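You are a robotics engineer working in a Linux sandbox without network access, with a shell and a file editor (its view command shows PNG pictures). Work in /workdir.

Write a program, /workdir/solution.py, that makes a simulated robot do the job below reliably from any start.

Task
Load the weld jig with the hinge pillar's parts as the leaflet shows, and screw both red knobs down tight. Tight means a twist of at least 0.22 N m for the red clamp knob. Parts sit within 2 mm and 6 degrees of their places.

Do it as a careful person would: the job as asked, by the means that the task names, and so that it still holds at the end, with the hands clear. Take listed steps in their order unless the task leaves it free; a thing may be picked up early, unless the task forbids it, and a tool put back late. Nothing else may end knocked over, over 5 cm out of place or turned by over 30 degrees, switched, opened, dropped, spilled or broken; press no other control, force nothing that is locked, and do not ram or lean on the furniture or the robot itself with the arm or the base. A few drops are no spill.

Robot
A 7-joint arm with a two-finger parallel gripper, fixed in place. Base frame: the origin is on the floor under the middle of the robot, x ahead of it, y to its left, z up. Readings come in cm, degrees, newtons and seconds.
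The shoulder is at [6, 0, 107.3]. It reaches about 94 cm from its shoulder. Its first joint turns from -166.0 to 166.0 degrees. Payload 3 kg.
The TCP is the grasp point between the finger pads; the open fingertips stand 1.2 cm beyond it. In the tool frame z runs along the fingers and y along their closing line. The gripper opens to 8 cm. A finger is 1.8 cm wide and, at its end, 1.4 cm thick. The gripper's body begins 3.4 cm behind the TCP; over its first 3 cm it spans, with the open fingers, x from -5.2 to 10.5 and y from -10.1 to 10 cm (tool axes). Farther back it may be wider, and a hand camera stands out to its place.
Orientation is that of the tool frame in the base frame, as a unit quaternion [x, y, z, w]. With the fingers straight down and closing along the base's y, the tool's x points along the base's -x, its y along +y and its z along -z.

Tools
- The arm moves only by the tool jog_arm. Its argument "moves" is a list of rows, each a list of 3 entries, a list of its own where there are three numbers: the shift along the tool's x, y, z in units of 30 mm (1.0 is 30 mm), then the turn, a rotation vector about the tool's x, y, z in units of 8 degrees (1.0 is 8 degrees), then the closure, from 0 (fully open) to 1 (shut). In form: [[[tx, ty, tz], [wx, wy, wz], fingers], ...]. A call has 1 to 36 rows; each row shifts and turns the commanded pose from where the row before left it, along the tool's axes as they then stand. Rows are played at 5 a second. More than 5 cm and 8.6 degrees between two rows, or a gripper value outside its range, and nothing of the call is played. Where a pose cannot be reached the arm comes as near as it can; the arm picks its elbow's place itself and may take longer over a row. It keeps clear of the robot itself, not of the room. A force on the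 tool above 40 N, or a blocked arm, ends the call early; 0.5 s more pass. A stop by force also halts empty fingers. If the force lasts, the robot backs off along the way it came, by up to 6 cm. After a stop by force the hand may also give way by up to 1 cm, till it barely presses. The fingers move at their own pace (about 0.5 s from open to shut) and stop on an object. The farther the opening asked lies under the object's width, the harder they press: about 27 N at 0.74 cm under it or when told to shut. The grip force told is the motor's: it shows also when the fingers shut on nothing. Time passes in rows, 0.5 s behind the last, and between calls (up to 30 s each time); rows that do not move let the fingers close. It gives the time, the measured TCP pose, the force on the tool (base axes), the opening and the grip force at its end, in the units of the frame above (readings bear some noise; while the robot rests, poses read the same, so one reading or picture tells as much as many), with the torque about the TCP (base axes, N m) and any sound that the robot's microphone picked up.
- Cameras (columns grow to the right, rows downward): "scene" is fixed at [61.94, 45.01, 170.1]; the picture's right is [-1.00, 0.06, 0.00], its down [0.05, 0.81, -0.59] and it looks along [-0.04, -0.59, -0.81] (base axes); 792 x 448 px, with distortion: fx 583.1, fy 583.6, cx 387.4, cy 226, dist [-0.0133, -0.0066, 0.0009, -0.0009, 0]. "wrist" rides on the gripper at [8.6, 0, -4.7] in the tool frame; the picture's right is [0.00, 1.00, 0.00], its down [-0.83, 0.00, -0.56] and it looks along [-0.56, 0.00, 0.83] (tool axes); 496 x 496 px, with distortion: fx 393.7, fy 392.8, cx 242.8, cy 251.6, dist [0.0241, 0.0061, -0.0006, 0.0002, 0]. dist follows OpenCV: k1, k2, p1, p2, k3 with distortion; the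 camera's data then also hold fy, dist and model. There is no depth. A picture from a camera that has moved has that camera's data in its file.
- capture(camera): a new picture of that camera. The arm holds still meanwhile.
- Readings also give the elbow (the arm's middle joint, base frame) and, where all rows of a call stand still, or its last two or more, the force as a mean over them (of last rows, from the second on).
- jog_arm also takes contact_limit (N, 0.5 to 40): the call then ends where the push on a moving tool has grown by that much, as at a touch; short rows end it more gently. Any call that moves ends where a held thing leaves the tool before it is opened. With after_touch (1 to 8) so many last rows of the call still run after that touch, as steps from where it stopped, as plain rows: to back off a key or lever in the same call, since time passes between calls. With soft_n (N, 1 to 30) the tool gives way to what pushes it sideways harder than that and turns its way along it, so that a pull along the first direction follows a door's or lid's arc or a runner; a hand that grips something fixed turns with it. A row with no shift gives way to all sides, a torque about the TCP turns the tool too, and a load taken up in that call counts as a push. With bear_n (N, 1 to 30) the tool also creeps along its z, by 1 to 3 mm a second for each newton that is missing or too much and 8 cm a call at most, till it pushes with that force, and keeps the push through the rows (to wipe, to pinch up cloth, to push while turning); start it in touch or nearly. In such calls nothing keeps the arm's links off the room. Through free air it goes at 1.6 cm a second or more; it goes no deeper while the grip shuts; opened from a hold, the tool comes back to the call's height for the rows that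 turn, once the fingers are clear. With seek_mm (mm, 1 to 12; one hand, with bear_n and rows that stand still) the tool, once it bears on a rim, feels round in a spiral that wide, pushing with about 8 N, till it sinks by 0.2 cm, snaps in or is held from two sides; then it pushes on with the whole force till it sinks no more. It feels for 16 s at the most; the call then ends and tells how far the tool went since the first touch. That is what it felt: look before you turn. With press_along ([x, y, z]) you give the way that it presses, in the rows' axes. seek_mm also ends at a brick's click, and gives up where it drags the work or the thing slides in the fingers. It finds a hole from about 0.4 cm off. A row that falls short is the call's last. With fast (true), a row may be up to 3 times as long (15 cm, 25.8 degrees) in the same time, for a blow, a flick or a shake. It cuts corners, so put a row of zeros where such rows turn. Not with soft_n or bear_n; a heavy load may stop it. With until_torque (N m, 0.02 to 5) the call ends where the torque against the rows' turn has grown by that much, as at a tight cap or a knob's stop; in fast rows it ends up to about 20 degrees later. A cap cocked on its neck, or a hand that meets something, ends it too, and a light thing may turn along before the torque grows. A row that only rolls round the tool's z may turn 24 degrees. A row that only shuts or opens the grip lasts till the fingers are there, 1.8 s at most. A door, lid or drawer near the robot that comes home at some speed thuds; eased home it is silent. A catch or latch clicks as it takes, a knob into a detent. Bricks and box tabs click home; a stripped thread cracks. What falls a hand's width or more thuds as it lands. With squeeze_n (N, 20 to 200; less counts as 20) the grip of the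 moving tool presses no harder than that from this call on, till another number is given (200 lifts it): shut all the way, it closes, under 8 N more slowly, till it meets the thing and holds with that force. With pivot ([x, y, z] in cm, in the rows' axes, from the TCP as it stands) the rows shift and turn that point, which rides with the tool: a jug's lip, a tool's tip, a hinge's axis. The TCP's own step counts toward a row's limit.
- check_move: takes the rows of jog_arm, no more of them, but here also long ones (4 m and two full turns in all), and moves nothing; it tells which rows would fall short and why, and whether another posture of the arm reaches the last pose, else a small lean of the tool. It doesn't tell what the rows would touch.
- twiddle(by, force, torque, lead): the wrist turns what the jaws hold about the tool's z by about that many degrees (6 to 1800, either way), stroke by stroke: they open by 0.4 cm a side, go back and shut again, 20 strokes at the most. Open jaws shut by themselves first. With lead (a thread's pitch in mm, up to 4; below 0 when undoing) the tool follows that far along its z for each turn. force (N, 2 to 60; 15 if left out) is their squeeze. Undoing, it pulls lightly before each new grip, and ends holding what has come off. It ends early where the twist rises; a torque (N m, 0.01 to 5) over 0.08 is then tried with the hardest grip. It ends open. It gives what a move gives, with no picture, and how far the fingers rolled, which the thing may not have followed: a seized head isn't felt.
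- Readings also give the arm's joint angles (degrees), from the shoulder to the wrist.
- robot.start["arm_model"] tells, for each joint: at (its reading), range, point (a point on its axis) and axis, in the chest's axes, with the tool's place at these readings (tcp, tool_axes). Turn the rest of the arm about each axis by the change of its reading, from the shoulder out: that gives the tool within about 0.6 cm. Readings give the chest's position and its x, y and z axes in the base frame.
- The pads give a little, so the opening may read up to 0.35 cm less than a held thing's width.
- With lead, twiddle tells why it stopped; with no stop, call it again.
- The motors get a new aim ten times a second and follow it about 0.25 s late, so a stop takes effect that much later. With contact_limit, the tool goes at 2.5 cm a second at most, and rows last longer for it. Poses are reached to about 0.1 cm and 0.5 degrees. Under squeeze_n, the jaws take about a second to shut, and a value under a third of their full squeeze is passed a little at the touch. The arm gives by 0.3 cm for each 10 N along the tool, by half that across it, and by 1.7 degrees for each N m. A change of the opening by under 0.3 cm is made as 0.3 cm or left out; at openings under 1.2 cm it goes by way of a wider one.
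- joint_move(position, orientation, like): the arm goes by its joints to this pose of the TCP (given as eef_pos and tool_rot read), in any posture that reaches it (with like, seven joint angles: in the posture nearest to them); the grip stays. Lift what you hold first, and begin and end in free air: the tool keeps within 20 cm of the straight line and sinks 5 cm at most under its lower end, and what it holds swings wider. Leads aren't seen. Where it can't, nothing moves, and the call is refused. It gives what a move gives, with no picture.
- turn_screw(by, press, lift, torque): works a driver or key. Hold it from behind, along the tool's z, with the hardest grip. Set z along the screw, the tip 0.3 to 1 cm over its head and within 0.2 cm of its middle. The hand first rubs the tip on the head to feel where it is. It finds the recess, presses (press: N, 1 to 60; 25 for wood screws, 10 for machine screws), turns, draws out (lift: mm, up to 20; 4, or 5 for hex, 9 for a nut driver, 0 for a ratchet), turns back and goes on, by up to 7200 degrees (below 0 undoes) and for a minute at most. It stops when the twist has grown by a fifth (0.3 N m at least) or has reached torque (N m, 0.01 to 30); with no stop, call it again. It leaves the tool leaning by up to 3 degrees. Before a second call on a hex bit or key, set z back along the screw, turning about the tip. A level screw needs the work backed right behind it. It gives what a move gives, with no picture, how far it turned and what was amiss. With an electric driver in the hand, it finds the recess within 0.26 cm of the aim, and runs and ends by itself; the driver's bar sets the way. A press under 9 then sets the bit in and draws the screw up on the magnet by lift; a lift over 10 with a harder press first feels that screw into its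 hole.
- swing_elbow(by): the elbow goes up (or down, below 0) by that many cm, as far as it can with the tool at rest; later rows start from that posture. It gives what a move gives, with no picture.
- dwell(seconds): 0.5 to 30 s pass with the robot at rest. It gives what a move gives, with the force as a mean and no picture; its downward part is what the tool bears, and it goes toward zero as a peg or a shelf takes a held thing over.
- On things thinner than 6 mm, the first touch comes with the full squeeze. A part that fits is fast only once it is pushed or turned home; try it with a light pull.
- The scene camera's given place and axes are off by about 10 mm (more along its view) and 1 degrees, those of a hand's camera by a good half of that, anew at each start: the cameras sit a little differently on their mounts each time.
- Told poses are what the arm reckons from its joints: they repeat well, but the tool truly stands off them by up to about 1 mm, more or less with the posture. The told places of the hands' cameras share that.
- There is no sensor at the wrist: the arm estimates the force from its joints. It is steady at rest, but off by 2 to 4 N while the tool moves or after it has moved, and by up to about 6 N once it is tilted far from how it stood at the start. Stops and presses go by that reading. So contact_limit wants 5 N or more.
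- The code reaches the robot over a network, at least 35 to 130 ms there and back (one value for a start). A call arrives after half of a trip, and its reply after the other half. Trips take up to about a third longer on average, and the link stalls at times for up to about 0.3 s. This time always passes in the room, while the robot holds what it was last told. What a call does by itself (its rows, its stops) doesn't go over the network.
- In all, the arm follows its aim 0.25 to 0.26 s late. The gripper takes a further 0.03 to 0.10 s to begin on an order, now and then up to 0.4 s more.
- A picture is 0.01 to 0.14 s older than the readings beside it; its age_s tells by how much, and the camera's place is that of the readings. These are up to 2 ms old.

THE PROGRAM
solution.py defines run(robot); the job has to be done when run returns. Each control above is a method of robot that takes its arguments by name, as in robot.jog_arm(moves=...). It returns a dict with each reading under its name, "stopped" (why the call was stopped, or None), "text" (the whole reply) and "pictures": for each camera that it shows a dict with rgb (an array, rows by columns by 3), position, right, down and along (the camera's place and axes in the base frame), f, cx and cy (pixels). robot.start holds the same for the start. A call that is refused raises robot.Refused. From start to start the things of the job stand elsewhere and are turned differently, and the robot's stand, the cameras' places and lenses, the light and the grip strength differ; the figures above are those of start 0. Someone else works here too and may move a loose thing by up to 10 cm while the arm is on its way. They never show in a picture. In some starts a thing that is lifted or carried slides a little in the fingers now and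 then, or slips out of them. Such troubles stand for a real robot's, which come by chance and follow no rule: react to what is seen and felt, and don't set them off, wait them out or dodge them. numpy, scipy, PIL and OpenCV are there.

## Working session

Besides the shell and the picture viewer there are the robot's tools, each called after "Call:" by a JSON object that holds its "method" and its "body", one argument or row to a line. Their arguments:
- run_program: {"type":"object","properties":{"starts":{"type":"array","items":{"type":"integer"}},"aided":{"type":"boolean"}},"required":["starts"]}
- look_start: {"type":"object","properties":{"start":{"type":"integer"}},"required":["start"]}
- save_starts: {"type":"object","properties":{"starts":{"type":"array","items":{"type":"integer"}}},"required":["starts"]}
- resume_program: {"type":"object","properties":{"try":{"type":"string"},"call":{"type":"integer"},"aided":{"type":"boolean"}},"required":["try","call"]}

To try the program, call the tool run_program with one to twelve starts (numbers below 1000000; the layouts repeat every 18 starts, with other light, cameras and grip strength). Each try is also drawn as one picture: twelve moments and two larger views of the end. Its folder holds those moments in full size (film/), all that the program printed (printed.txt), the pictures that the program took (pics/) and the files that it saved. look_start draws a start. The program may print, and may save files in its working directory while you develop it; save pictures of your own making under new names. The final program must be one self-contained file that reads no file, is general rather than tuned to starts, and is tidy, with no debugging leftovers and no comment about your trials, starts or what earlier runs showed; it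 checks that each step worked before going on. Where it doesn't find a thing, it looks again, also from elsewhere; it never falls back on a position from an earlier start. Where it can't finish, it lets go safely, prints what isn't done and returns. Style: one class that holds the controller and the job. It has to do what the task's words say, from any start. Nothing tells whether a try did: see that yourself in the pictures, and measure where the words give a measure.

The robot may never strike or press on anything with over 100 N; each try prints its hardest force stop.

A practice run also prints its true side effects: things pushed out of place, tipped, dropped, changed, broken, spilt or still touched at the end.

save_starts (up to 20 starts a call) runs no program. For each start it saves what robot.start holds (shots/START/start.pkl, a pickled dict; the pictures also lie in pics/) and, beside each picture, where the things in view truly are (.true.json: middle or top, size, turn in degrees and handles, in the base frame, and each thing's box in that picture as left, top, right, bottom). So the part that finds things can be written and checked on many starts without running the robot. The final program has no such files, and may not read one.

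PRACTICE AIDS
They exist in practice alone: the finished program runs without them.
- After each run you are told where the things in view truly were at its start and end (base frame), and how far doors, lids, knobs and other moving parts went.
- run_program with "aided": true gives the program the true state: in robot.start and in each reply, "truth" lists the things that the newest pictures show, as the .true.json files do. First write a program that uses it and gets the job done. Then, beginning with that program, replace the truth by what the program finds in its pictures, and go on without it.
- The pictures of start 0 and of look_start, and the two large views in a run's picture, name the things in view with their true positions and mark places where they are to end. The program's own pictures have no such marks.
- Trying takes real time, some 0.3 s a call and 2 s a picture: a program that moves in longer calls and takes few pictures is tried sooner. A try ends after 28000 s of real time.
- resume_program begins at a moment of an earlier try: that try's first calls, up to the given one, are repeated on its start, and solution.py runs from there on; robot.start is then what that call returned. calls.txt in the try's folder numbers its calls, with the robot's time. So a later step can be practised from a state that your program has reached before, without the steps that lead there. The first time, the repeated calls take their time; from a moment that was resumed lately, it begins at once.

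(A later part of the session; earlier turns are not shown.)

```bash
cd /workdir && cat src/a_head.py src/b_motion.py
```

```text
"""Loads the hinge pillar's parts into the weld jig and screws both clamp knobs tight.

The wrist camera is calibrated on the jig, and every part is found by fitting the edges
of its model to the pictures: on the bench, in the fingers and on its seat.
Lengths are in cm and angles in degrees; a pose is a 4 x 4 matrix in the base frame.
"""
from itertools import combinations, product
from types import SimpleNamespace

import cv2
import numpy as np
from numpy.linalg import inv, norm
from scipy.spatial.transform import Rotation

UP = np.array([0.0, 0.0, 1.0])


def frame(position=(0, 0, 0), turn=(0, 0, 0)):
    """Pose, or stack of poses, from positions and rotation vectors."""
    position, turn = np.broadcast_arrays(np.asarray(position, float), np.asarray(turn, float))
    pose = np.zeros(position.shape[:-1] + (4, 4))
    matrices = Rotation.from_rotvec(turn.reshape(-1, 3).copy(), degrees=True).as_matrix()
    pose[..., :3, :3] = matrices.reshape(position.shape + (3,))
    pose[..., :3, 3] = position
    pose[..., 3, 3] = 1
    return pose


def spin(angle):
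    """Turn, or stack of turns, about z."""
    return frame(turn=np.multiply.outer(angle, UP))


def raised(pose, height):
    return frame(np.multiply.outer(height, UP)) @ pose


def carry(pose, points):
    """Points given in a pose's frame, seen from its parent frame."""
    return points @ np.swapaxes(pose[..., :3, :3], -1, -2) + pose[..., None, :3, 3]


def turn_of(pose):
    return Rotation.from_matrix(pose[..., :3, :3]).as_rotvec(degrees=True)


def unit(vectors):
    return vectors / (norm(vectors, axis=-1, keepdims=True) + 1e-12)


def dot(first, second):
    return np.sum(first * second, axis=-1)


def angle_between(first, second):
    return np.degrees(np.arccos(np.clip(dot(first, second), -1, 1)))


def bearing(vectors):
    return np.degrees(np.arctan2(vectors[..., 1], vectors[..., 0]))


def steps(limit, step):
    """Multiples of step from -limit to limit."""
    count = int(limit / step + 1e-6)
    return np.arange(-count, count + 1) * step


def grid(*axes):
    return np.stack(np.meshgrid(*axes, indexing="ij"), -1).reshape(-1, len(axes)).astype(float)


def circle(x, y, radius, z, count):
    angle = np.arange(count) * 2 * np.pi / count
    return np.c_[x + radius * np.cos(angle), y + radius * np.sin(angle), np.full(count, z)]


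def paired(*boxes):
    """The boxes and their mirror images across y = 0."""
    return [*boxes, *((x0, x1, -y1, -y0, z0, z1) for x0, x1, y0, y1, z0, z1 in boxes)]


def hat(length, crown, brim, height, sheet, flipped=False):
    """Boxes of a sheet bent to a hat section that runs along x."""
    top, foot = (height - sheet, height), (0, sheet)
    if flipped:
        top, foot = foot, top
    return [(-length, length, -crown, crown, *top),
            *paired((-length, length, crown - sheet, crown, 0, height),
                    (-length, length, crown - sheet, brim, *foot))]


def tipped(tilt, side):
    """Attitude of a part that is tipped from upright toward a side of its own."""
    return frame(turn=np.multiply.outer(tilt, (0, 1, 0))) @ spin(-np.asarray(side))


def solid(boxes=(), rods=(), rings=(), marks=(), spacing=0.35, mesh=0.4, colour=None, folds=1):
    """Model made of boxes (x0, x1, y0, y1, z0, z1), upright rods (x, y, r, z0, z1), visible circles (x, y, r, z)
    and patches of print or small detail (x0, x1, y0, y1, z), the same after each of so many folds of a turn about z.
    It holds points on its surface and in its body, and points with tangents on its sharp edges and other lines."""
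    boxes, rods = np.reshape(boxes, (-1, 3, 2)).astype(float), np.reshape(rods, (-1, 5))
    edges, creases, surface, body, corners = [], [], [], [], []
    for box in boxes:
        for axis, (low, high) in enumerate(box):
            count = int(np.ceil((high - low) / spacing))
            lines = list(box)
            lines[axis] = low + (high - low) * (np.arange(count) + 0.5) / count
            points = grid(*lines)
            surface.append(points)
            if high - low > 0.45:
                inside = np.abs(points[:, None] - boxes.mean(2)) < np.ptp(boxes, axis=2) / 2 + 0.01
                sharp = inside.all(2).sum(1) == 1
                line = np.c_[points, np.tile(np.eye(3)[axis], (len(points), 1))]
                edges.append(line[sharp])
                creases.append(line[~sharp])
        surface.append(grid(*(np.arange(low + 0.3, high, mesh) if high - low > 0.5 else [high]
                              for low, high in box[:2]), box[2, 1:]))
        body.append(grid(*(low + (high - low) * np.array([0.15, 0.5, 0.85] if high - low > 2.5 else [0.5])
                           for low, high in box)))
        corners.append(grid(*box))
    for x, y, radius, low, high in rods:
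        surface += [circle(x, y, radius, z, int(8 + 10 * radius)) for z in np.append(np.arange(high, low, -0.5), low)]
        body.append(circle(x, y, 0.78 * radius, high, 8))
        corners.append(np.vstack([circle(x, y, radius, z, 16) for z in (low, high)]))
    for x, y, radius, z in rings:
        points = circle(x, y, radius, z, int(np.clip(45 * radius, 10, 48)))
        edges.append(np.c_[points, unit(np.cross(UP, points - (x, y, z)))])
        surface.append(circle(x, y, radius, z, 8))
    for (x0, x1, y0, y1, z), tangent in product(marks, circle(0, 0, 1, 0, 8)[:4]):
        creases.append(grid(np.arange(x0, x1 + 0.1, 0.3), np.arange(y0, y1 + 0.1, 0.3), [z], *tangent[:, None]))
    hull = np.vstack(corners)
    bounds = np.c_[hull.min(0), hull.max(0)]
    volumes = np.r_[np.ptp(boxes, axis=2).prod(1), np.pi * rods[:, 2] ** 2 * (rods[:, 4] - rods[:, 3])]
    return SimpleNamespace(boxes=boxes, rods=rods, edges=np.vstack(edges), lines=np.vstack(edges + creases),
                           surface=np.vstack(surface), body=np.vstack(body), corners=corners, hull=hull,
                           bounds=bounds, middle=bounds.mean(1), radius=norm(hull - bounds.mean(1), axis=1).max(),
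                           balance=np.average([piece.mean(0) for piece in corners], 0, volumes),
                           colour=colour, folds=folds, twins=spin(np.arange(folds) * 360 / folds))


# The jig's frame lies on the bench under its middle, x along it and y away from the robot.
BLOCKS = [(0, 2.6), (-5.8, 1.2), (5.8, 1.2), (-10.6, 1.8), (10.6, 1.8)]
BOLTS = list(product((-16.3, 16.3), (-5.65, 5.65)))
STUDS = [(-5.8, 0), (5.8, 0)]
MIDDLE_PINS = [(-1.6, 0), (1.6, 0)]
OUTER_PINS = list(product((-10.6, 10.6), (-1.6, 1.6)))

MODELS = {
    "jig": solid(
        boxes=[(-17.46, 17.46, -6.95, 6.95, 0, 0.98), *((x - half, x + half, -3, 3, 0.98, 2.2) for x, half in BLOCKS)],
        rods=[(*at, 0.4, 2.2, top) for places, top in ((STUDS, 8.78), (MIDDLE_PINS, 3.2), (OUTER_PINS, 3.8))
              for at in places],
        rings=[(*at, radius, top) for places, radius, top in
               ((STUDS, 0.3, 8.88), (MIDDLE_PINS, 0.18, 3.6), (OUTER_PINS, 0.18, 4.2)) for at in places],
        marks=[(-5.5, 5.5, -6.8, -5.6, 0.99), *((x - 0.75, x + 0.75, y - 0.75, y + 0.75, 1.2) for x, y in BOLTS)],
        mesh=1.2),
    "leaflet": solid(boxes=[(-21, 21, 0, 0.05, 0, 29.7)], spacing=0.6, mesh=1.2),
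    "channel": solid(
        boxes=hat(14.5, 3.75, 5.2, 2.95, 0.15, flipped=True),
        rings=[(*at, 0.47, z) for at in STUDS + MIDDLE_PINS + OUTER_PINS for z in (0, 0.15)],
        mesh=1.2, colour="grey", folds=2),
    "hinge plate": solid(
        boxes=[(-2.6, 3.1, -3.1, 3.1, 0, 0.3), (2.8, 3.1, -3.1, 3.1, 0, 2.2)],
        rings=[(0, y, 0.47, z) for y in (-1.6, 1.6) for z in (0, 0.3)],
        colour="grey", folds=1),
    "nut": solid(
        rods=[(0, 0, 0.8, 0.22, 1.25), (0, 0, 1.1, 0, 0.22)],
        rings=[(0, 0, 0.8, 1.25), (0, 0, 0.45, 1.25), (0, 0, 1.1, 0.22), (0, 0, 1.1, 0), (0, 0, 0.45, 0)],
        colour="yellow", folds=24),
    "bulkhead": solid(
        boxes=[(-1.2, 1.5, -3.4, 3.4, 0, 0.2), (1.3, 1.5, -3.4, 3.4, 0, 2.6)],
        rings=[(0, 0, 0.47, z) for z in (0, 0.2)],
        colour="brown", folds=1),
    "tube": solid(
        rods=[(0, 0, 0.9, 0, 4.2)],
        rings=[(0, 0, radius, z) for radius in (0.88, 0.55) for z in (0, 4.2)],
        colour="grey", folds=24),
    "closing plate": solid(
        boxes=hat(7.8, 2.08, 5.2, 1.55, 0.15), rods=[(0, 0, 0.4, 1.55, 2.2)],
        rings=[(*at, 0.47, z) for at in STUDS for z in (1.4, 1.55)] + [(0, 0, 0.18, 2.55)],
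        mesh=0.8, colour="grey", folds=2),
    "saddle": solid(
        boxes=hat(1.7, 2.35, 4.2, 1.6, 0.18), rings=[(0, 0, 0.47, z) for z in (1.42, 1.6)],
        colour="grey", folds=2),
    "bridge": solid(
        boxes=[(-1.1, 1.1, -5, 5, 1.5, 2.6), *paired((-1.1, 1.1, 2.3, 5, 0, 1.5))],
        rings=[(0, 0, 0.55, 2.6), (0, 0, 0.55, 1.5)],
        colour="yellow", folds=2),
    "knob": solid(
        rods=[(0, 0, 1.7, 1.1, 2.2), (0, 0, 1.5, 2.2, 2.4), (0, 0, 0.9, 0, 1.1)],
        rings=[(0, 0, 1.7, 1.1), (0, 0, 1.7, 2.2), (0, 0, 1.5, 2.4), (0, 0, 0.9, 0)],
        colour="red", folds=24),
}

# The leaflet's steps in their order: each kind of part with its seats (x, y, z, turn) on the jig.
SEATS = {
    "channel": [(0, 0, 2.2, 0)],
    "hinge plate": [(10.6, 0, 2.35, 0), (-10.6, 0, 2.35, 180)],
    "nut": [(*at, 2.65, 0) for at in OUTER_PINS],
    "bulkhead": [(1.6, 0, 2.35, 0), (-1.6, 0, 2.35, 180)],
    "tube": [(*at, 2.35, 0) for at in STUDS],
    "closing plate": [(0, 0, 5.15, 0)],
    "saddle": [(0, 0, 5.3, 0)],
    "bridge": [(*at, 5.3, 0) for at in STUDS],
    "knob": [(*at, 7.9, 0) for at in STUDS],
}

# Height over its seat at which a part meets the tips of its pins.
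ENTRY = {"channel": 6.7, "hinge plate": 1.85, "nut": 1.55, "bulkhead": 1.25, "tube": 6.55,
         "closing plate": 2.35, "saddle": 1.4, "bridge": 2.1, "knob": 1.0}

# Twists in N m to ask of a knob, call by call; the lower ones serve a grip that slips at the higher.
KNOB_TORQUES = [0.32] * 4 + [0.28, 0.25]

# Faces to grip: the axis to close along, their middle, half length and half height, and the opening on them.
# The first pair serves to fit a part, the others to take it up after a fall.
# The channel is too wide for the fingers, so they are spread inside it.
GRIPS = {
    "channel": [("y", (0, 0, 2.25), 0.6, 0.7, 4.6)],
    "hinge plate": [("x", (2.95, 0, 1.3), 3.1, 0.9, 0.3), ("y", (2.7, 0, 1.1), 0.4, 1.1, 6.2),
                    ("y", (0.25, 0, 0.15), 2.85, 0.15, 6.2), ("z", (0, 0, 0.15), 2.6, 3.1, 0.3)],
    "nut": [("y", (0, 0, 0.72), 0.25, 0.5, 1.6), ("y", (0, 0, 0.11), 0.25, 0.11, 2.2),
            ("z", (0, 0, 0.625), 0.7, 0.7, 1.25)],
    "bulkhead": [("x", (1.4, 0, 1.45), 3.4, 1.15, 0.2), ("y", (1.3, 0, 1.3), 0.2, 1.3, 6.8),
                 ("y", (0.15, 0, 0.2), 1.35, 0.2, 6.8), ("z", (0.05, 0, 0.1), 1.25, 3.4, 0.2)],
    "tube": [("y", (0, 0, 2.1), 0.25, 2.1, 1.8), ("z", (0, 0, 2.1), 0.7, 0.7, 4.2)],
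    "closing plate": [("y", (0, 0, 0.85), 4, 0.6, 4.16)],
    "saddle": [("y", (0, 0, 0.9), 1.7, 0.6, 4.7), ("x", (0, 2.26, 0.8), 0.5, 0.8, 3.4)],
    "bridge": [("x", (0, 0, 2.05), 5, 0.55, 2.2), ("z", (0, 3.65, 1.3), 1.1, 1.35, 2.6),
               ("y", (0, 3.65, 0.75), 1.1, 0.75, 2.7)],
    "knob": [("y", (0, 0, 1.65), 0.25, 0.55, 3.4), ("z", (0, 0, 1.2), 0.7, 0.7, 2.4)],
}

# Other ways in which a part rests on the bench: its tilt, the side it is tipped to, and the moves that right it.
RESTS = {
    "hinge plate": [(90, 0, 1), (90, 90, 1), (90, -90, 1), (161, 180, 2)],
    "nut": [(106, 0, 1), (180, 0, 2)],
    "bulkhead": [(90, 0, 1), (90, 90, 1), (90, -90, 1), (136, 180, 2)],
    "tube": [(90, 0, 1)],
    "saddle": [(90, 0, 1), (180, 0, 2)],
    "bridge": [(90, 90, 1), (90, 0, 2), (180, 0, 2)],
    "knob": [(90, 0, 1), (180, 0, 2)],
}

# The hand's half at y > 0 as boxes in the tool frame; a finger's y counts from its pad.
FINGER = np.reshape([(-0.9, 0.9, 0, 1.35, -0.55, 1.2), (-0.95, 0.95, 0, 1.7, -1.05, -0.55),
                     (-1.0, 1.0, 0, 2.0, -1.4, -1.05), (-1.05, 1.05, 0, 2.65, -3.4, -1.4)], (-1, 3, 2))
PALM = np.reshape([(-2.05, 2.05, -1, 10.1, -5.2, -3.4), (-2.7, 2.7, -1, 10.3, -10, -5.2),
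                   (-5.25, -2, -1, 1.6, -7.6, -4.1), (7.2, 11.4, -1, 1.4, -7.7, -3.8),
                   (2, 9, -1, 1.4, -10, -5.8), (-6, 6, -1, 6, -32, -9.5)], (-1, 3, 2))


class JigLoader:
    """Moves the arm, reads the wrist camera and loads the jig step by step."""

    def __init__(self, robot):
        self.robot = robot
        self.state = robot.start
        self.bias = np.zeros(3)     # offset of the tool's readings from the camera's
        self.shoulder = np.add(robot.start["chest position"], robot.start["arm_model"]["point"][1])
        self.camera = inv(self.tool) @ self.told_eye(robot.start["pictures"]["wrist"])
        self.mount = np.eye(4)      # correction of the camera's told place
        self.bench = 74.0           # height of the bench top, refined on the jig
        self.opening = 8.0          # the opening asked of the fingers
        self.things = []            # all that has been found, each with its kind and pose
        self.aim = self.tool        # the pose asked of the tool
        self.lost = None            # where a part was last known before it went missing
        self.setbacks = 0           # failed attempts since the last part was fitted
        self.dice = np.random.default_rng(0)
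        self.tint = None            # the bench's colour in the pictures
        self.jig = None
        self.held = None
        self.grasp = None

    # ---------------------------------------------------------------- arm

    @property
    def tool(self):
        turn = Rotation.from_quat(self.state["tool_rot"]).as_rotvec(degrees=True)
        return frame(self.state["eef_pos"] + self.bias, turn)

    def unfold(self, poses):
        """Tool poses as position, heading of the camera's side from the arm's direction, and tilt."""
        axis = np.cross(-UP, poses[..., :3, 2])
        tilt = unit(axis) * angle_between(-UP, poses[..., :3, 2])[..., None]
        heading = bearing((frame(turn=-tilt) @ poses)[..., :3, 0]) - bearing(poses[..., :3, 3] - self.shoulder)
        return np.concatenate([poses[..., :3, 3], (heading[..., None] - 45) % 360 + 45, tilt[..., :2]], -1)

    def fold(self, values):
        heading = values[..., 3] + bearing(values[..., :3] - self.shoulder)
        tilt = np.concatenate([values[..., 4:], 0 * values[..., :1]], -1)
        return frame(values[..., :3], tilt) @ spin(heading) @ frame(turn=(180, 0, 0))

    def strain(self, poses):
        """Cost of the arm's posture at tool poses, elbow up; infinite where they are out of reach."""
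        upper, fore = 32.66, 39.28
        along, side = poses[..., :3, 2], poses[..., :3, 0]
        flange = poses[..., :3, 3] - 20.7 * along - self.shoulder
        forearm = unit(flange * (1, 1, 0))
        for _ in range(8):
            offset = unit(forearm - dot(forearm, along)[..., None] * along)
            wrist = flange - 8.8 * offset
            span = norm(wrist, axis=-1)
            bend = np.arccos(np.clip((span ** 2 + fore ** 2 - upper ** 2) / (2 * span * fore), -1, 1))
            slope = (np.arcsin(wrist[..., 2] / span) - bend - np.radians(12.1))[..., None]
            forearm = unit(wrist * (1, 1, 0)) * np.cos(slope) + UP * np.sin(slope)
        roll = np.degrees(np.arctan2(dot(np.cross(side, offset), along), -dot(offset, side)))
        heading = self.unfold(poses)[..., 3]
        roll = 180 - heading + (roll + heading) % 360 - 180
        spare_roll = np.minimum(164 - np.abs(roll + 45), 175 - np.abs(heading - 225))
        spare_span = upper + fore - span
        flexed = angle_between(forearm, along)
        raising = unit(along - dot(forearm, along)[..., None] * forearm)[..., 2]
        possible = (spare_span > 0.25) & (span > 27) & (spare_roll > 17) & (abs(flexed - 80) < 70) & (raising < 0.1)
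        cost = np.maximum(0, 2.5 - spare_span) * 0.6 + np.maximum(0, 40 - spare_roll) * 0.02
        return np.where(possible, cost + np.maximum(0, 25 - flexed) * 0.03, np.inf)

    def rows(self, path):
        """Rows of jog_arm that lead on through the poses of a path."""
        moves = inv(np.concatenate([self.aim[None], path[:-1]])) @ path
        return [[(move[:3, 3] / 3).tolist(), (turn_of(move) / 8).tolist(), 1 - self.opening / 8] for move in moves]

    def line(self, start, goal, step=4.0):
        """Poses on the straight way from start to goal, a row apart."""
        turn = turn_of(inv(start) @ goal)
        shift = goal[:3, 3] - start[:3, 3]
        count = int(max(1, np.ceil(norm(shift) / step), np.ceil(norm(turn) / min(7.5, 3 * step))))
        share = np.arange(1, count + 1)[:, None] / count
        return frame(share * shift) @ start @ frame(turn=share * turn)

    def follow(self, path, **limits):
        """Plays a path; returns why it was stopped, or None. Of the tool's miss at the end, only
        what goes beyond the joints' friction is taken as an error of the pose asked."""
        rows = self.rows(path)
        for first in range(0, len(rows), 36):
            self.state = self.robot.jog_arm(moves=rows[first:first + 36], **limits)
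            if self.state["stopped"]:
                self.aim = self.tool
                return self.state["stopped"]
        miss = inv(path[-1]) @ self.tool
        shift, turn = miss[:3, 3], turn_of(miss)
        self.aim = path[-1] @ frame(shift - 0.6 * np.clip(shift, -0.06, 0.06), turn - 0.6 * np.clip(turn, -0.35, 0.35))
        return None

    def glide(self, goal, step=2.0, **limits):
        return self.follow(self.line(self.aim, goal, step), **limits)

    def rise(self, height, step=0.8):
        self.glide(raised(self.aim, height), step)

    def feel(self, goal, step=0.45, limit=7):
        """Moves slowly to a pose; tells whether it got there without a touch."""
        return not self.glide(goal, step, contact_limit=limit)

    def set_fingers(self, opening):
        self.opening = opening
        self.state = self.robot.jog_arm(moves=[[[0, 0, 0], [0, 0, 0], 1 - opening / 8]])

    # ---------------------------------------------------------------- room to move

    def obstacles(self, without=None):
        """Points on the surfaces of all known things, and on a fence behind the leaflet."""
        clouds = [carry(thing.pose, MODELS[thing.kind].surface) for thing in self.things
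                  if thing is not without and thing is not self.held]
        for thing in self.things:
            if thing.kind == "leaflet":
                behind = frame(carry(thing.pose, np.array([[0, 0, 29.7]]))[0], bearing(thing.pose[:3, 0]) * UP)
                clouds += [carry(thing.pose @ frame((0, -1.2, -0.5)), MODELS["leaflet"].surface),
                           carry(behind, grid(steps(60, 5), [3], steps(25, 5)))]
        return np.vstack([np.zeros((0, 3)), *clouds])

    @staticmethod
    def hand(*openings):
        """Boxes of the hand's half, with the finger swept through the openings."""
        finger = FINGER.copy()
        finger[:, 1] += (min(openings) / 2, max(openings) / 2)
        return np.concatenate([finger, PALM])

    @staticmethod
    def distances(poses, boxes, points):
        """Distance, axis by axis, of each point from boxes that are mirrored across y = 0, at each pose."""
        local = np.moveaxis((points - poses[..., None, :3, 3]) @ poses[..., :3, :3], -1, 0).astype(np.float32, "C")
        local[1] = np.abs(local[1])
        least = np.full(local.shape[1:], np.inf, np.float32)
        for middle, half in zip(boxes.mean(2).tolist(), (np.ptp(boxes, axis=2) / 2).tolist()):
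            apart = [np.abs(local[axis] - middle[axis]) - half[axis] for axis in range(3)]
            least = np.minimum(least, np.maximum(np.maximum(apart[0], apart[1]), apart[2]))
        return least

    def distance(self, poses, boxes, points):
        return self.distances(poses, boxes, points).min(initial=np.inf)

    def headroom(self, poses, boxes):
        """Height of the mirrored boxes' lowest corner over the bench."""
        upward = poses[..., 2, :3].copy()
        upward[..., 1] = -np.abs(upward[..., 1])
        lowest = (upward @ boxes.mean(2).T - np.abs(upward) @ np.ptp(boxes, axis=2).T / 2).min(-1)
        return poses[..., 2, 3] + lowest - self.bench

    @staticmethod
    def lifts(poses, boxes, points, margin=1.45):
        """How far each pose has to go up for the mirrored boxes to pass over all points."""
        local = np.moveaxis((points - poses[:, None, :3, 3]) @ poses[:, :3, :3], -1, 0).astype(np.float32, "C")
        upward = poses[:, 2, :3].T[..., None]
        rate = (1 / np.where(np.abs(upward) < 1e-5, 1e-5, upward)).astype(np.float32, "C")
        lift = np.full(len(poses), -np.inf)
        for box in np.reshape(paired(*boxes.reshape(-1, 6)), (-1, 3, 2, 1, 1)).astype(np.float32):
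            first, second = (local - box[:, 0] + margin) * rate, (local - box[:, 1] - margin) * rate
            enter, leave = np.minimum(first, second).max(0), np.maximum(first, second).min(0)
            lift = np.maximum(lift, leave.max(1, where=leave > enter, initial=-np.inf))
        return lift

    def detours(self, start, end):
        """Ways round: inward for the empty hand, along the jig's front or back with a part."""
        if not self.held:
            middle = (start + end) / 2
            return [[middle + bulge * unit((self.shoulder - middle) * (1, 1, 0))] for bulge in (0, 6, 12)]
        first, last = carry(inv(self.jig.pose), np.array([start, end]))[:, 0]
        corners = [np.clip(first, min(last, -24), max(last, 24)), last]
        return [[]] + [[self.on_jig(x, y) for x in corners[skip:]] for y in (-11.5, 11.5) for skip in (0, 1)]

    def crossing(self, goal, corners, cloud):
        """Poses that lead by some corners to a place over the goal, clear of all things, and their cost.
        A part is carried slowly, and no higher than it has to be."""
        start, end = self.unfold(self.aim), self.unfold(goal)
        corners = np.array([start[:3], *corners, end[:3]])[:, :2]
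        marks = np.r_[0, np.cumsum(norm(np.diff(corners, axis=0), axis=1) + 1e-6)]
        step = 1.8 if self.held else 3.5
        count = int(max(marks[-1] / step, norm(end[3:] - start[3:]) / 6)) + 4
        share = (1 - np.cos(np.linspace(0, np.pi, count))) / 4 + np.linspace(0, 0.5, count)
        values = start + share[:, None] * (end - start)
        values[:, :2] = np.transpose([np.interp(share * marks[-1], marks, each) for each in corners.T])
        poses = self.fold(values)
        loads = [(poses, self.hand(self.state["finger_gap"]))]
        if self.held:
            loads.append((poses @ self.grasp.part, MODELS[self.held.kind].bounds[None]))
        floor = np.max([(2.8 if self.held else 5.2) - self.headroom(*load) for load in loads], 0)
        lift = np.max([floor, *(self.lifts(*load, cloud) for load in loads)], 0)
        heights = values[:, 2] + np.where((share % 1 > 0) & bool(self.held), lift, np.maximum(lift, 0))
        apart = np.abs(np.subtract.outer(np.arange(count), np.arange(count)))
        heights = (heights - 0.8 * step * np.maximum(apart - 1, 0)).max(1)
        over = np.maximum(heights - values[:, 2] - floor, 0)
        values[:, 2] = heights
        poses = self.fold(values)
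        cost = marks[-1] + 50 * np.isinf(self.strain(poses[1:-1])).sum()
        if self.held:
            on_jig = np.abs(carry(inv(self.jig.pose), values[:, :3])[:, :2]) < MODELS["jig"].bounds[:2, 1] + 1
            cost += marks[-1] * (over + 3 * on_jig.all(1)).mean()
        return poses, cost + np.maximum(lift, 0).max()

    def route(self, goal):
        """Path up, across and down to a goal that keeps the hand and its load clear of all things."""
        cloud = self.obstacles()
        cloud = cloud[cloud[:, 2] > self.bench + (1.4 if self.held else 3.8)]
        cloud = cloud[np.argsort(-cloud[:, 2])]
        cloud = cloud[np.unique(np.rint(cloud[:, :2] / 0.5), axis=0, return_index=True)[1]]
        ways = [self.crossing(goal, corners, cloud) for corners in self.detours(self.aim[:3, 3], goal[:3, 3])]
        corners = [self.aim, *min(ways, key=lambda way: way[1])[0], goal]
        return np.concatenate([self.line(*leg, 2.6 if self.held else 4.5) for leg in zip(corners, corners[1:])])

    def lift_elbow(self):
        """Swings the elbow back up if it has wandered to one side."""
        wrist = carry(self.tool, -20.7 * UP[None])[0] - self.shoulder
        if abs(unit(np.cross(UP, wrist)) @ (self.state["elbow"] - self.shoulder)) > 9:
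            self.state = self.robot.swing_elbow(by=25)
            self.aim = self.tool

    def travel(self, goal):
        """Goes to a pose through free air; tells whether the tool got there, and with what it held."""
        for _ in range(3):
            if not self.held:
                self.lift_elbow()
            stopped = self.follow(self.route(goal))
            if self.held and not self.holding():
                return False
            if stopped:
                self.rise(3)
            elif self.near(self.tool, goal, 1.2, 3):
                return True
        return False

    @staticmethod
    def near(pose, other, distance, angle):
        offset = inv(other) @ pose
        return norm(offset[:3, 3]) < distance and norm(turn_of(offset)) < angle

    def viewpoints(self, target, distance, slants=(0, 15, 30, 45), headings=range(90, 361, 30)):
        """Tool poses from which the camera looks at a point, the steepest and nearest first."""
        turn, slant = grid(headings, slants).T
        lean = angle_between(UP, self.camera[:3, 2])
        poses = spin(turn + bearing(target - self.shoulder)) @ frame(turn=(180, 0, 0))
        poses = poses @ frame(turn=np.outer(lean - slant, (0, 1, 0)))
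        eyes = poses @ self.camera
        poses = frame(target - distance * eyes[:, :3, 2] - eyes[:, :3, 3]) @ poses
        cost = self.strain(poses) + slant / 30 + np.abs(self.unfold(poses) - self.unfold(self.tool))[:, 3] / 200
        around = target + circle(0, 0, 0.8, 0, 6)
        cost += [2 * self.hidden(around, eye).mean() for eye in (poses @ self.camera)[:, :3, 3]]
        cloud, hand = self.obstacles(), self.hand(0, 8)
        return [poses[i] for i in np.argsort(cost) if np.isfinite(cost[i])
                and self.headroom(poses[i], hand) > 6 and self.distance(poses[i], hand, cloud) > 2]

    def look_at(self, target, distance, **choice):
        """Takes a picture of a point from the best place that can be reached, or returns None."""
        for pose in self.viewpoints(np.asarray(target, float), distance, **choice)[:3]:
            if self.travel(pose):
                return self.look()
        return None
```

```bash
cd /workdir && cat src/c_vision.py
```

```text
    # ---------------------------------------------------------------- pictures

    @staticmethod
    def told_eye(picture):
        axes = Rotation.from_matrix(np.c_[picture["right"], picture["down"], picture["along"]])
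        return frame(picture["position"], axes.as_rotvec(degrees=True))

    def look(self):
        """Takes a wrist picture and derives its tints and its field of edge directions."""
        picture = self.robot.capture(camera="wrist")["pictures"]["wrist"]
        lens = np.array([[picture["f"], 0, picture["cx"]], [0, picture["fy"], picture["cy"]], [0, 0, 1.0]])
        rgb = np.asarray(picture["rgb"], np.float32)
        maps = cv2.initUndistortRectifyMap(lens, np.array(picture["dist"], float), None, lens,
                                           rgb.shape[1::-1], cv2.CV_32FC1)
        image = cv2.GaussianBlur(cv2.remap(rgb, *maps, cv2.INTER_CUBIC, borderMode=cv2.BORDER_REPLICATE), (0, 0), 0.6)
        smooth = np.maximum(cv2.GaussianBlur(image, (0, 0), 0.8), 0)
        across, down = (cv2.Sobel(smooth, -1, *order, scale=1 / 8) for order in ((1, 0), (0, 1)))
        power = dot(across, across) + dot(down, down)
        floor = 5 * np.median(power) + (0.012 * smooth.mean(2)) ** 2 + 0.3
        field = (dot(across, across) - dot(down, down) + 2j * dot(across, down)) / (power + floor)
        levels = np.log(smooth + 8)
        eye = self.told_eye(picture)
        if self.held:
            self.held.pose = eye @ inv(self.camera) @ self.grasp.part
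        return SimpleNamespace(image=image, field=field.astype(np.complex64), blurred={}, lens=lens, eye=eye,
                               tool=eye @ inv(self.camera), reading=self.tool, gap=self.state["finger_gap"],
                               red=levels[..., 0] - levels[..., 1], blue=levels[..., 2] - levels[..., 1])

    def project(self, view, points, pose=np.eye(4)):
        local = carry(inv(view.eye @ self.mount) @ pose, points)
        return local[..., :2] / np.maximum(local[..., 2:], 0.5) * np.diag(view.lens)[:2] + view.lens[:2, 2]

    def back_project(self, view, pixels, height):
        """Points at a height that show at these pixels."""
        eye = view.eye @ self.mount
        rays = np.c_[pixels, np.ones(len(pixels))] @ inv(view.lens).T @ eye[:3, :3].T
        return eye[:3, 3] + rays * (height - eye[2, 3]) / np.minimum(rays[:, 2:], -0.05)

    @staticmethod
    def sample(layer, pixels):
        """Values of a picture's layer at pixels; zero outside the picture."""
        index = np.rint(pixels).astype(int)
        column, row = np.clip(index[..., 0], 0, layer.shape[1] - 1), np.clip(index[..., 1], 0, layer.shape[0] - 1)
        return layer[row, column] * ((column == index[..., 0]) & (row == index[..., 1]))

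    @staticmethod
    def screened(points, eye, boxes, rods=(), margin=-0.012):
        """Which points lie behind boxes or rods, as seen from one eye or from an eye for each."""
        ray = eye - points
        ray[np.abs(ray) < 1e-9] = 1e-9
        cuts = ((boxes + (-margin, margin))[None] - points[:, None, :, None]) / ray[:, None, :, None]
        enter, leave = np.minimum(cuts[..., 0], cuts[..., 1]).max(2), np.maximum(cuts[..., 0], cuts[..., 1]).min(2)
        hidden = ((leave > enter) & (leave > 0) & (enter < 1)).any(1)
        for x, y, radius, low, high in rods:
            offset, square = points[:, :2] - (x, y), dot(ray[:, :2], ray[:, :2])
            nearest = -dot(offset, ray[:, :2]) / square
            chord = np.sqrt(np.maximum(nearest ** 2 - (dot(offset, offset) - (radius + margin) ** 2) / square, 0))
            ends = np.sort((np.array([low - margin, high + margin]) - points[:, 2:]) / ray[:, 2:])
            enter, leave = np.maximum(nearest - chord, ends[:, 0]), np.minimum(nearest + chord, ends[:, 1])
            hidden |= (leave > enter) & (leave > 0) & (enter < 1)
        return hidden

    def finger_boxes(self, view):
        boxes = self.hand(view.gap)[:len(FINGER)].reshape(-1, 6)
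        return np.reshape(paired(*boxes), (-1, 3, 2))

    def sketch(self, model, eye, creases=False):
        """Points and tangents on the edges, and on request the other lines, that a model shows to an eye."""
        lines = model.lines if creases else model.edges
        points, tangents = [lines[:, :3]], [lines[:, 3:]]
        for x, y, radius, low, high in model.rods:
            toward = eye[:2] - (x, y)
            heights = np.arange(low + 0.12, high - 0.2, 0.2)
            for side in (-1, 1):
                angle = np.radians(bearing(toward)) + side * np.arccos(min(1, radius / norm(toward)))
                points.append(grid([x + radius * np.cos(angle)], [y + radius * np.sin(angle)], heights))
                tangents.append(np.tile(UP, (len(heights), 1)))
        points, tangents = np.vstack(points), np.vstack(tangents)
        shown = ~self.screened(points, eye, model.boxes, model.rods)
        return points[shown], tangents[shown]

    def hidden(self, points, eyes, without=None):
        """Which points lie behind known things, as seen from one eye or from an eye for each."""
        hidden, eyes = np.zeros(len(points), bool), np.atleast_2d(eyes)
        middle = points.mean(0)
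        radius, way = norm(points - middle, axis=1).max(), unit(eyes.mean(0) - middle)
        for thing in self.things:
            model, own = MODELS[thing.kind], inv(thing.pose)
            aside = norm(np.cross(self.middle(thing.kind, thing.pose) - middle, way))
            if thing is not without and aside < model.radius + radius:
                hidden |= self.screened(carry(own, points), carry(own, eyes), model.boxes, model.rods, -0.06)
        return hidden

    def outline(self, view, thing, pose, creases=False):
        """Points and tangents on the edges of a thing that a picture would show at this pose."""
        eye = (view.eye @ self.mount)[None, :3, 3]
        points, tangents = self.sketch(MODELS[thing.kind], carry(inv(pose), eye)[0], creases)
        pixels = self.project(view, points, pose)
        shown = np.all((pixels > 4) & (pixels < np.array(view.field.shape[::-1]) - 5), axis=1)
        if shown.any():
            shown &= ~self.hidden(carry(pose, points), eye[0], without=thing)
            shown &= ~self.screened(carry(inv(view.tool) @ pose, points), carry(inv(view.tool), eye)[0],
                                    self.finger_boxes(view), margin=0.08)
        return points[shown], tangents[shown]

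    def normals(self, view, points, tangents, pose):
        pixels = self.project(view, points, pose)
        along = unit(self.project(view, points + 0.01 * tangents, pose) - pixels)
        return pixels, along[..., ::-1] * (-1, 1)

    def agreement(self, field, pixels, normals):
        """From 1 where a clear edge with that normal runs through a pixel, to -1 where it runs across."""
        return (self.sample(field, pixels) * (normals[..., 0] - 1j * normals[..., 1]) ** 2).real

    def match(self, view, thing, pose, reach):
        """Looks for the picture's edge within reach pixels of each point of a thing's outline."""
        points, tangents = self.outline(view, thing, pose)
        if len(points) < 12:
            return None
        pixels, normals = self.normals(view, points, tangents, pose)
        offsets = steps(reach + 1.5, 0.5)
        profile = 0
        for side in (-1, 0, 1):
            spots = ((pixels + side * normals[:, ::-1] * (1, -1))[:, None] + offsets[:, None] * normals[:, None])
            profile = profile + cv2.remap(view.image, spots.astype(np.float32), None, cv2.INTER_CUBIC,
                                          borderMode=cv2.BORDER_REPLICATE)
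        slope = norm(profile[:, 3:] - profile[:, :-3], axis=2)
        offsets = (offsets[3:] + offsets[:-3]) / 2
        peaks = (slope[:, 1:-1] >= slope[:, :-2]) & (slope[:, 1:-1] > slope[:, 2:])
        merit = peaks * np.sqrt(slope[:, 1:-1]) * np.exp(-0.5 * (offsets[1:-1] / (0.8 * reach)) ** 2)
        best = merit.argmax(1) + 1
        before, at, after = (slope[np.arange(len(best)), best + shift] for shift in (-1, 0, 1))
        miss = offsets[best] + np.clip(0.25 * (before - after) / np.minimum(before - 2 * at + after, -1e-6), -0.5, 0.5)
        found = pixels + miss[:, None] * normals
        weight = np.maximum(self.agreement(view.field, found, normals), 0) * peaks.any(1)
        return SimpleNamespace(view=view, points=points, normals=normals, found=found, weight=weight, miss=miss)

    def solve(self, matches, pose, prior, basis, spread, scale, calibrate=False):
        """Pose that best explains matched edges and lies near the prior one. Its spread is given
        along and about the axes of a basis. On request the camera's mount is solved for as well."""
        spread = np.r_[spread[:3], np.radians(spread[3:]), [1, 1, 1, 0.02, 0.02, 0.02] if calibrate else [0] * 6]
        stiffness = 1 / np.maximum(spread, 1e-6) ** 2
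        for _ in range(3):
            drift = [inv(basis) @ pose @ inv(prior) @ basis, self.mount if calibrate else np.eye(4)]
            drift = np.concatenate([np.r_[move[:3, 3], np.radians(turn_of(move))] for move in drift])
            hessian, gradient = np.diag(stiffness), stiffness * drift
            for seen in matches:
                eye = seen.view.eye @ self.mount
                local = carry(inv(eye) @ pose, seen.points)
                error = dot(self.project(seen.view, seen.points, pose) - seen.found, seen.normals)
                pull = seen.normals * np.diag(seen.view.lens)[:2] / local[:, 2:]
                pull = np.c_[pull, -dot(pull, local[:, :2]) / local[:, 2]]
                based = pull @ (inv(eye) @ basis)[:3, :3]
                rates = np.c_[based, np.cross(carry(inv(basis) @ pose, seen.points), based),
                              -pull, -np.cross(local, pull)]
                weight = seen.weight ** 2 / (scale ** 2 + error ** 2) / 6
                hessian += rates.T @ (rates * weight[:, None])
                gradient += rates.T @ (weight * error)
            change = -np.linalg.solve(hessian, gradient)
            pose = basis @ frame(change[:3], np.degrees(change[3:6])) @ inv(basis) @ pose
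            if calibrate:
                self.mount = self.mount @ frame(change[6:9], np.degrees(change[9:]))
        return pose

    def fit(self, views, thing, pose, spread, basis=None, prior=None, reaches=(6, 4, 3, 2), calibrate=False):
        """Draws a thing's outline onto the pictures' edges. Returns its pose and the share that fits."""
        basis = frame(pose[:3, 3]) if basis is None else basis
        prior = pose if prior is None else prior
        for reach in (*reaches, None):
            matches = [seen for view in views if (seen := self.match(view, thing, pose, reach or 2))]
            if not matches:
                return pose, 0.0
            if reach:
                pose = self.solve(matches, pose, prior, basis, spread, 0.25 * reach, calibrate)
        fits = np.concatenate([seen.weight * np.exp(-0.5 * seen.miss ** 2) for seen in matches])
        return pose, float(fits.sum() / max(len(fits), 30))

    @staticmethod
    def blurred(view, blur):
        if blur not in view.blurred:
            view.blurred[blur] = sum(part * cv2.GaussianBlur(layer.copy(), (0, 0), blur) for part, layer in
                                     ((1, view.field.real), (1j, view.field.imag)))
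        return view.blurred[blur]

    def scan(self, view, thing, typical, poses, blur):
        """Rough scores of many poses that all show the same edges as a typical one."""
        points, tangents = self.outline(view, thing, typical)
        if len(points) < 12:
            return np.zeros(len(poses))
        chosen = np.linspace(0, len(points) - 1, min(len(points), 120)).astype(int)
        normals = self.normals(view, points[chosen], tangents[chosen], typical)[1]
        return self.agreement(self.blurred(view, blur), self.project(view, points[chosen], poses), normals).mean(1)

    @staticmethod
    def distinct(model, poses, scores, count, apart):
        """The best poses that lie apart from each other."""
        corners = grid(*model.bounds) * ((0, 0, 1) if model.folds > 2 else 1)
        marks, chosen = carry(poses, corners), []
        free = np.isfinite(scores)
        while free.any() and len(chosen) < count:
            chosen.append(np.where(free, scores, -np.inf).argmax())
            for twin in carry(poses[chosen[-1]] @ model.twins[:2], corners):
                free &= norm(marks - twin, axis=2).max(1) > apart
        return poses[chosen]

    def locate(self, view, thing, pose, spread, basis=None, step=0.15):
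        """Finds a thing near a pose, up to twice its spread away. Returns its pose and the share that fits."""
        model = MODELS[thing.kind]
        basis = frame(pose[:3, 3]) if basis is None else basis
        turn_step = np.degrees(1.5 * step / model.radius)
        ranges = [steps(2 * limit, size) for limit, size in zip(spread, [step] * 3 + [turn_step] * 3)]
        widest = np.argsort([-len(values) for values in ranges])[:3]
        moves = grid(*(values if axis in widest else [0] for axis, values in enumerate(ranges)))
        poses = basis @ frame(moves[:, :3], moves[:, 3:]) @ inv(basis) @ pose
        scores = self.scan(view, thing, pose, poses, 2.0) - 0.004 * np.sum((moves / np.maximum(spread, 1e-6)) ** 2, 1)
        starts = [pose, *self.distinct(model, poses, scores, 3, 2 * step)]
        return max((self.fit([view], thing, start, spread, basis, pose) for start in starts), key=lambda fit: fit[1])
```

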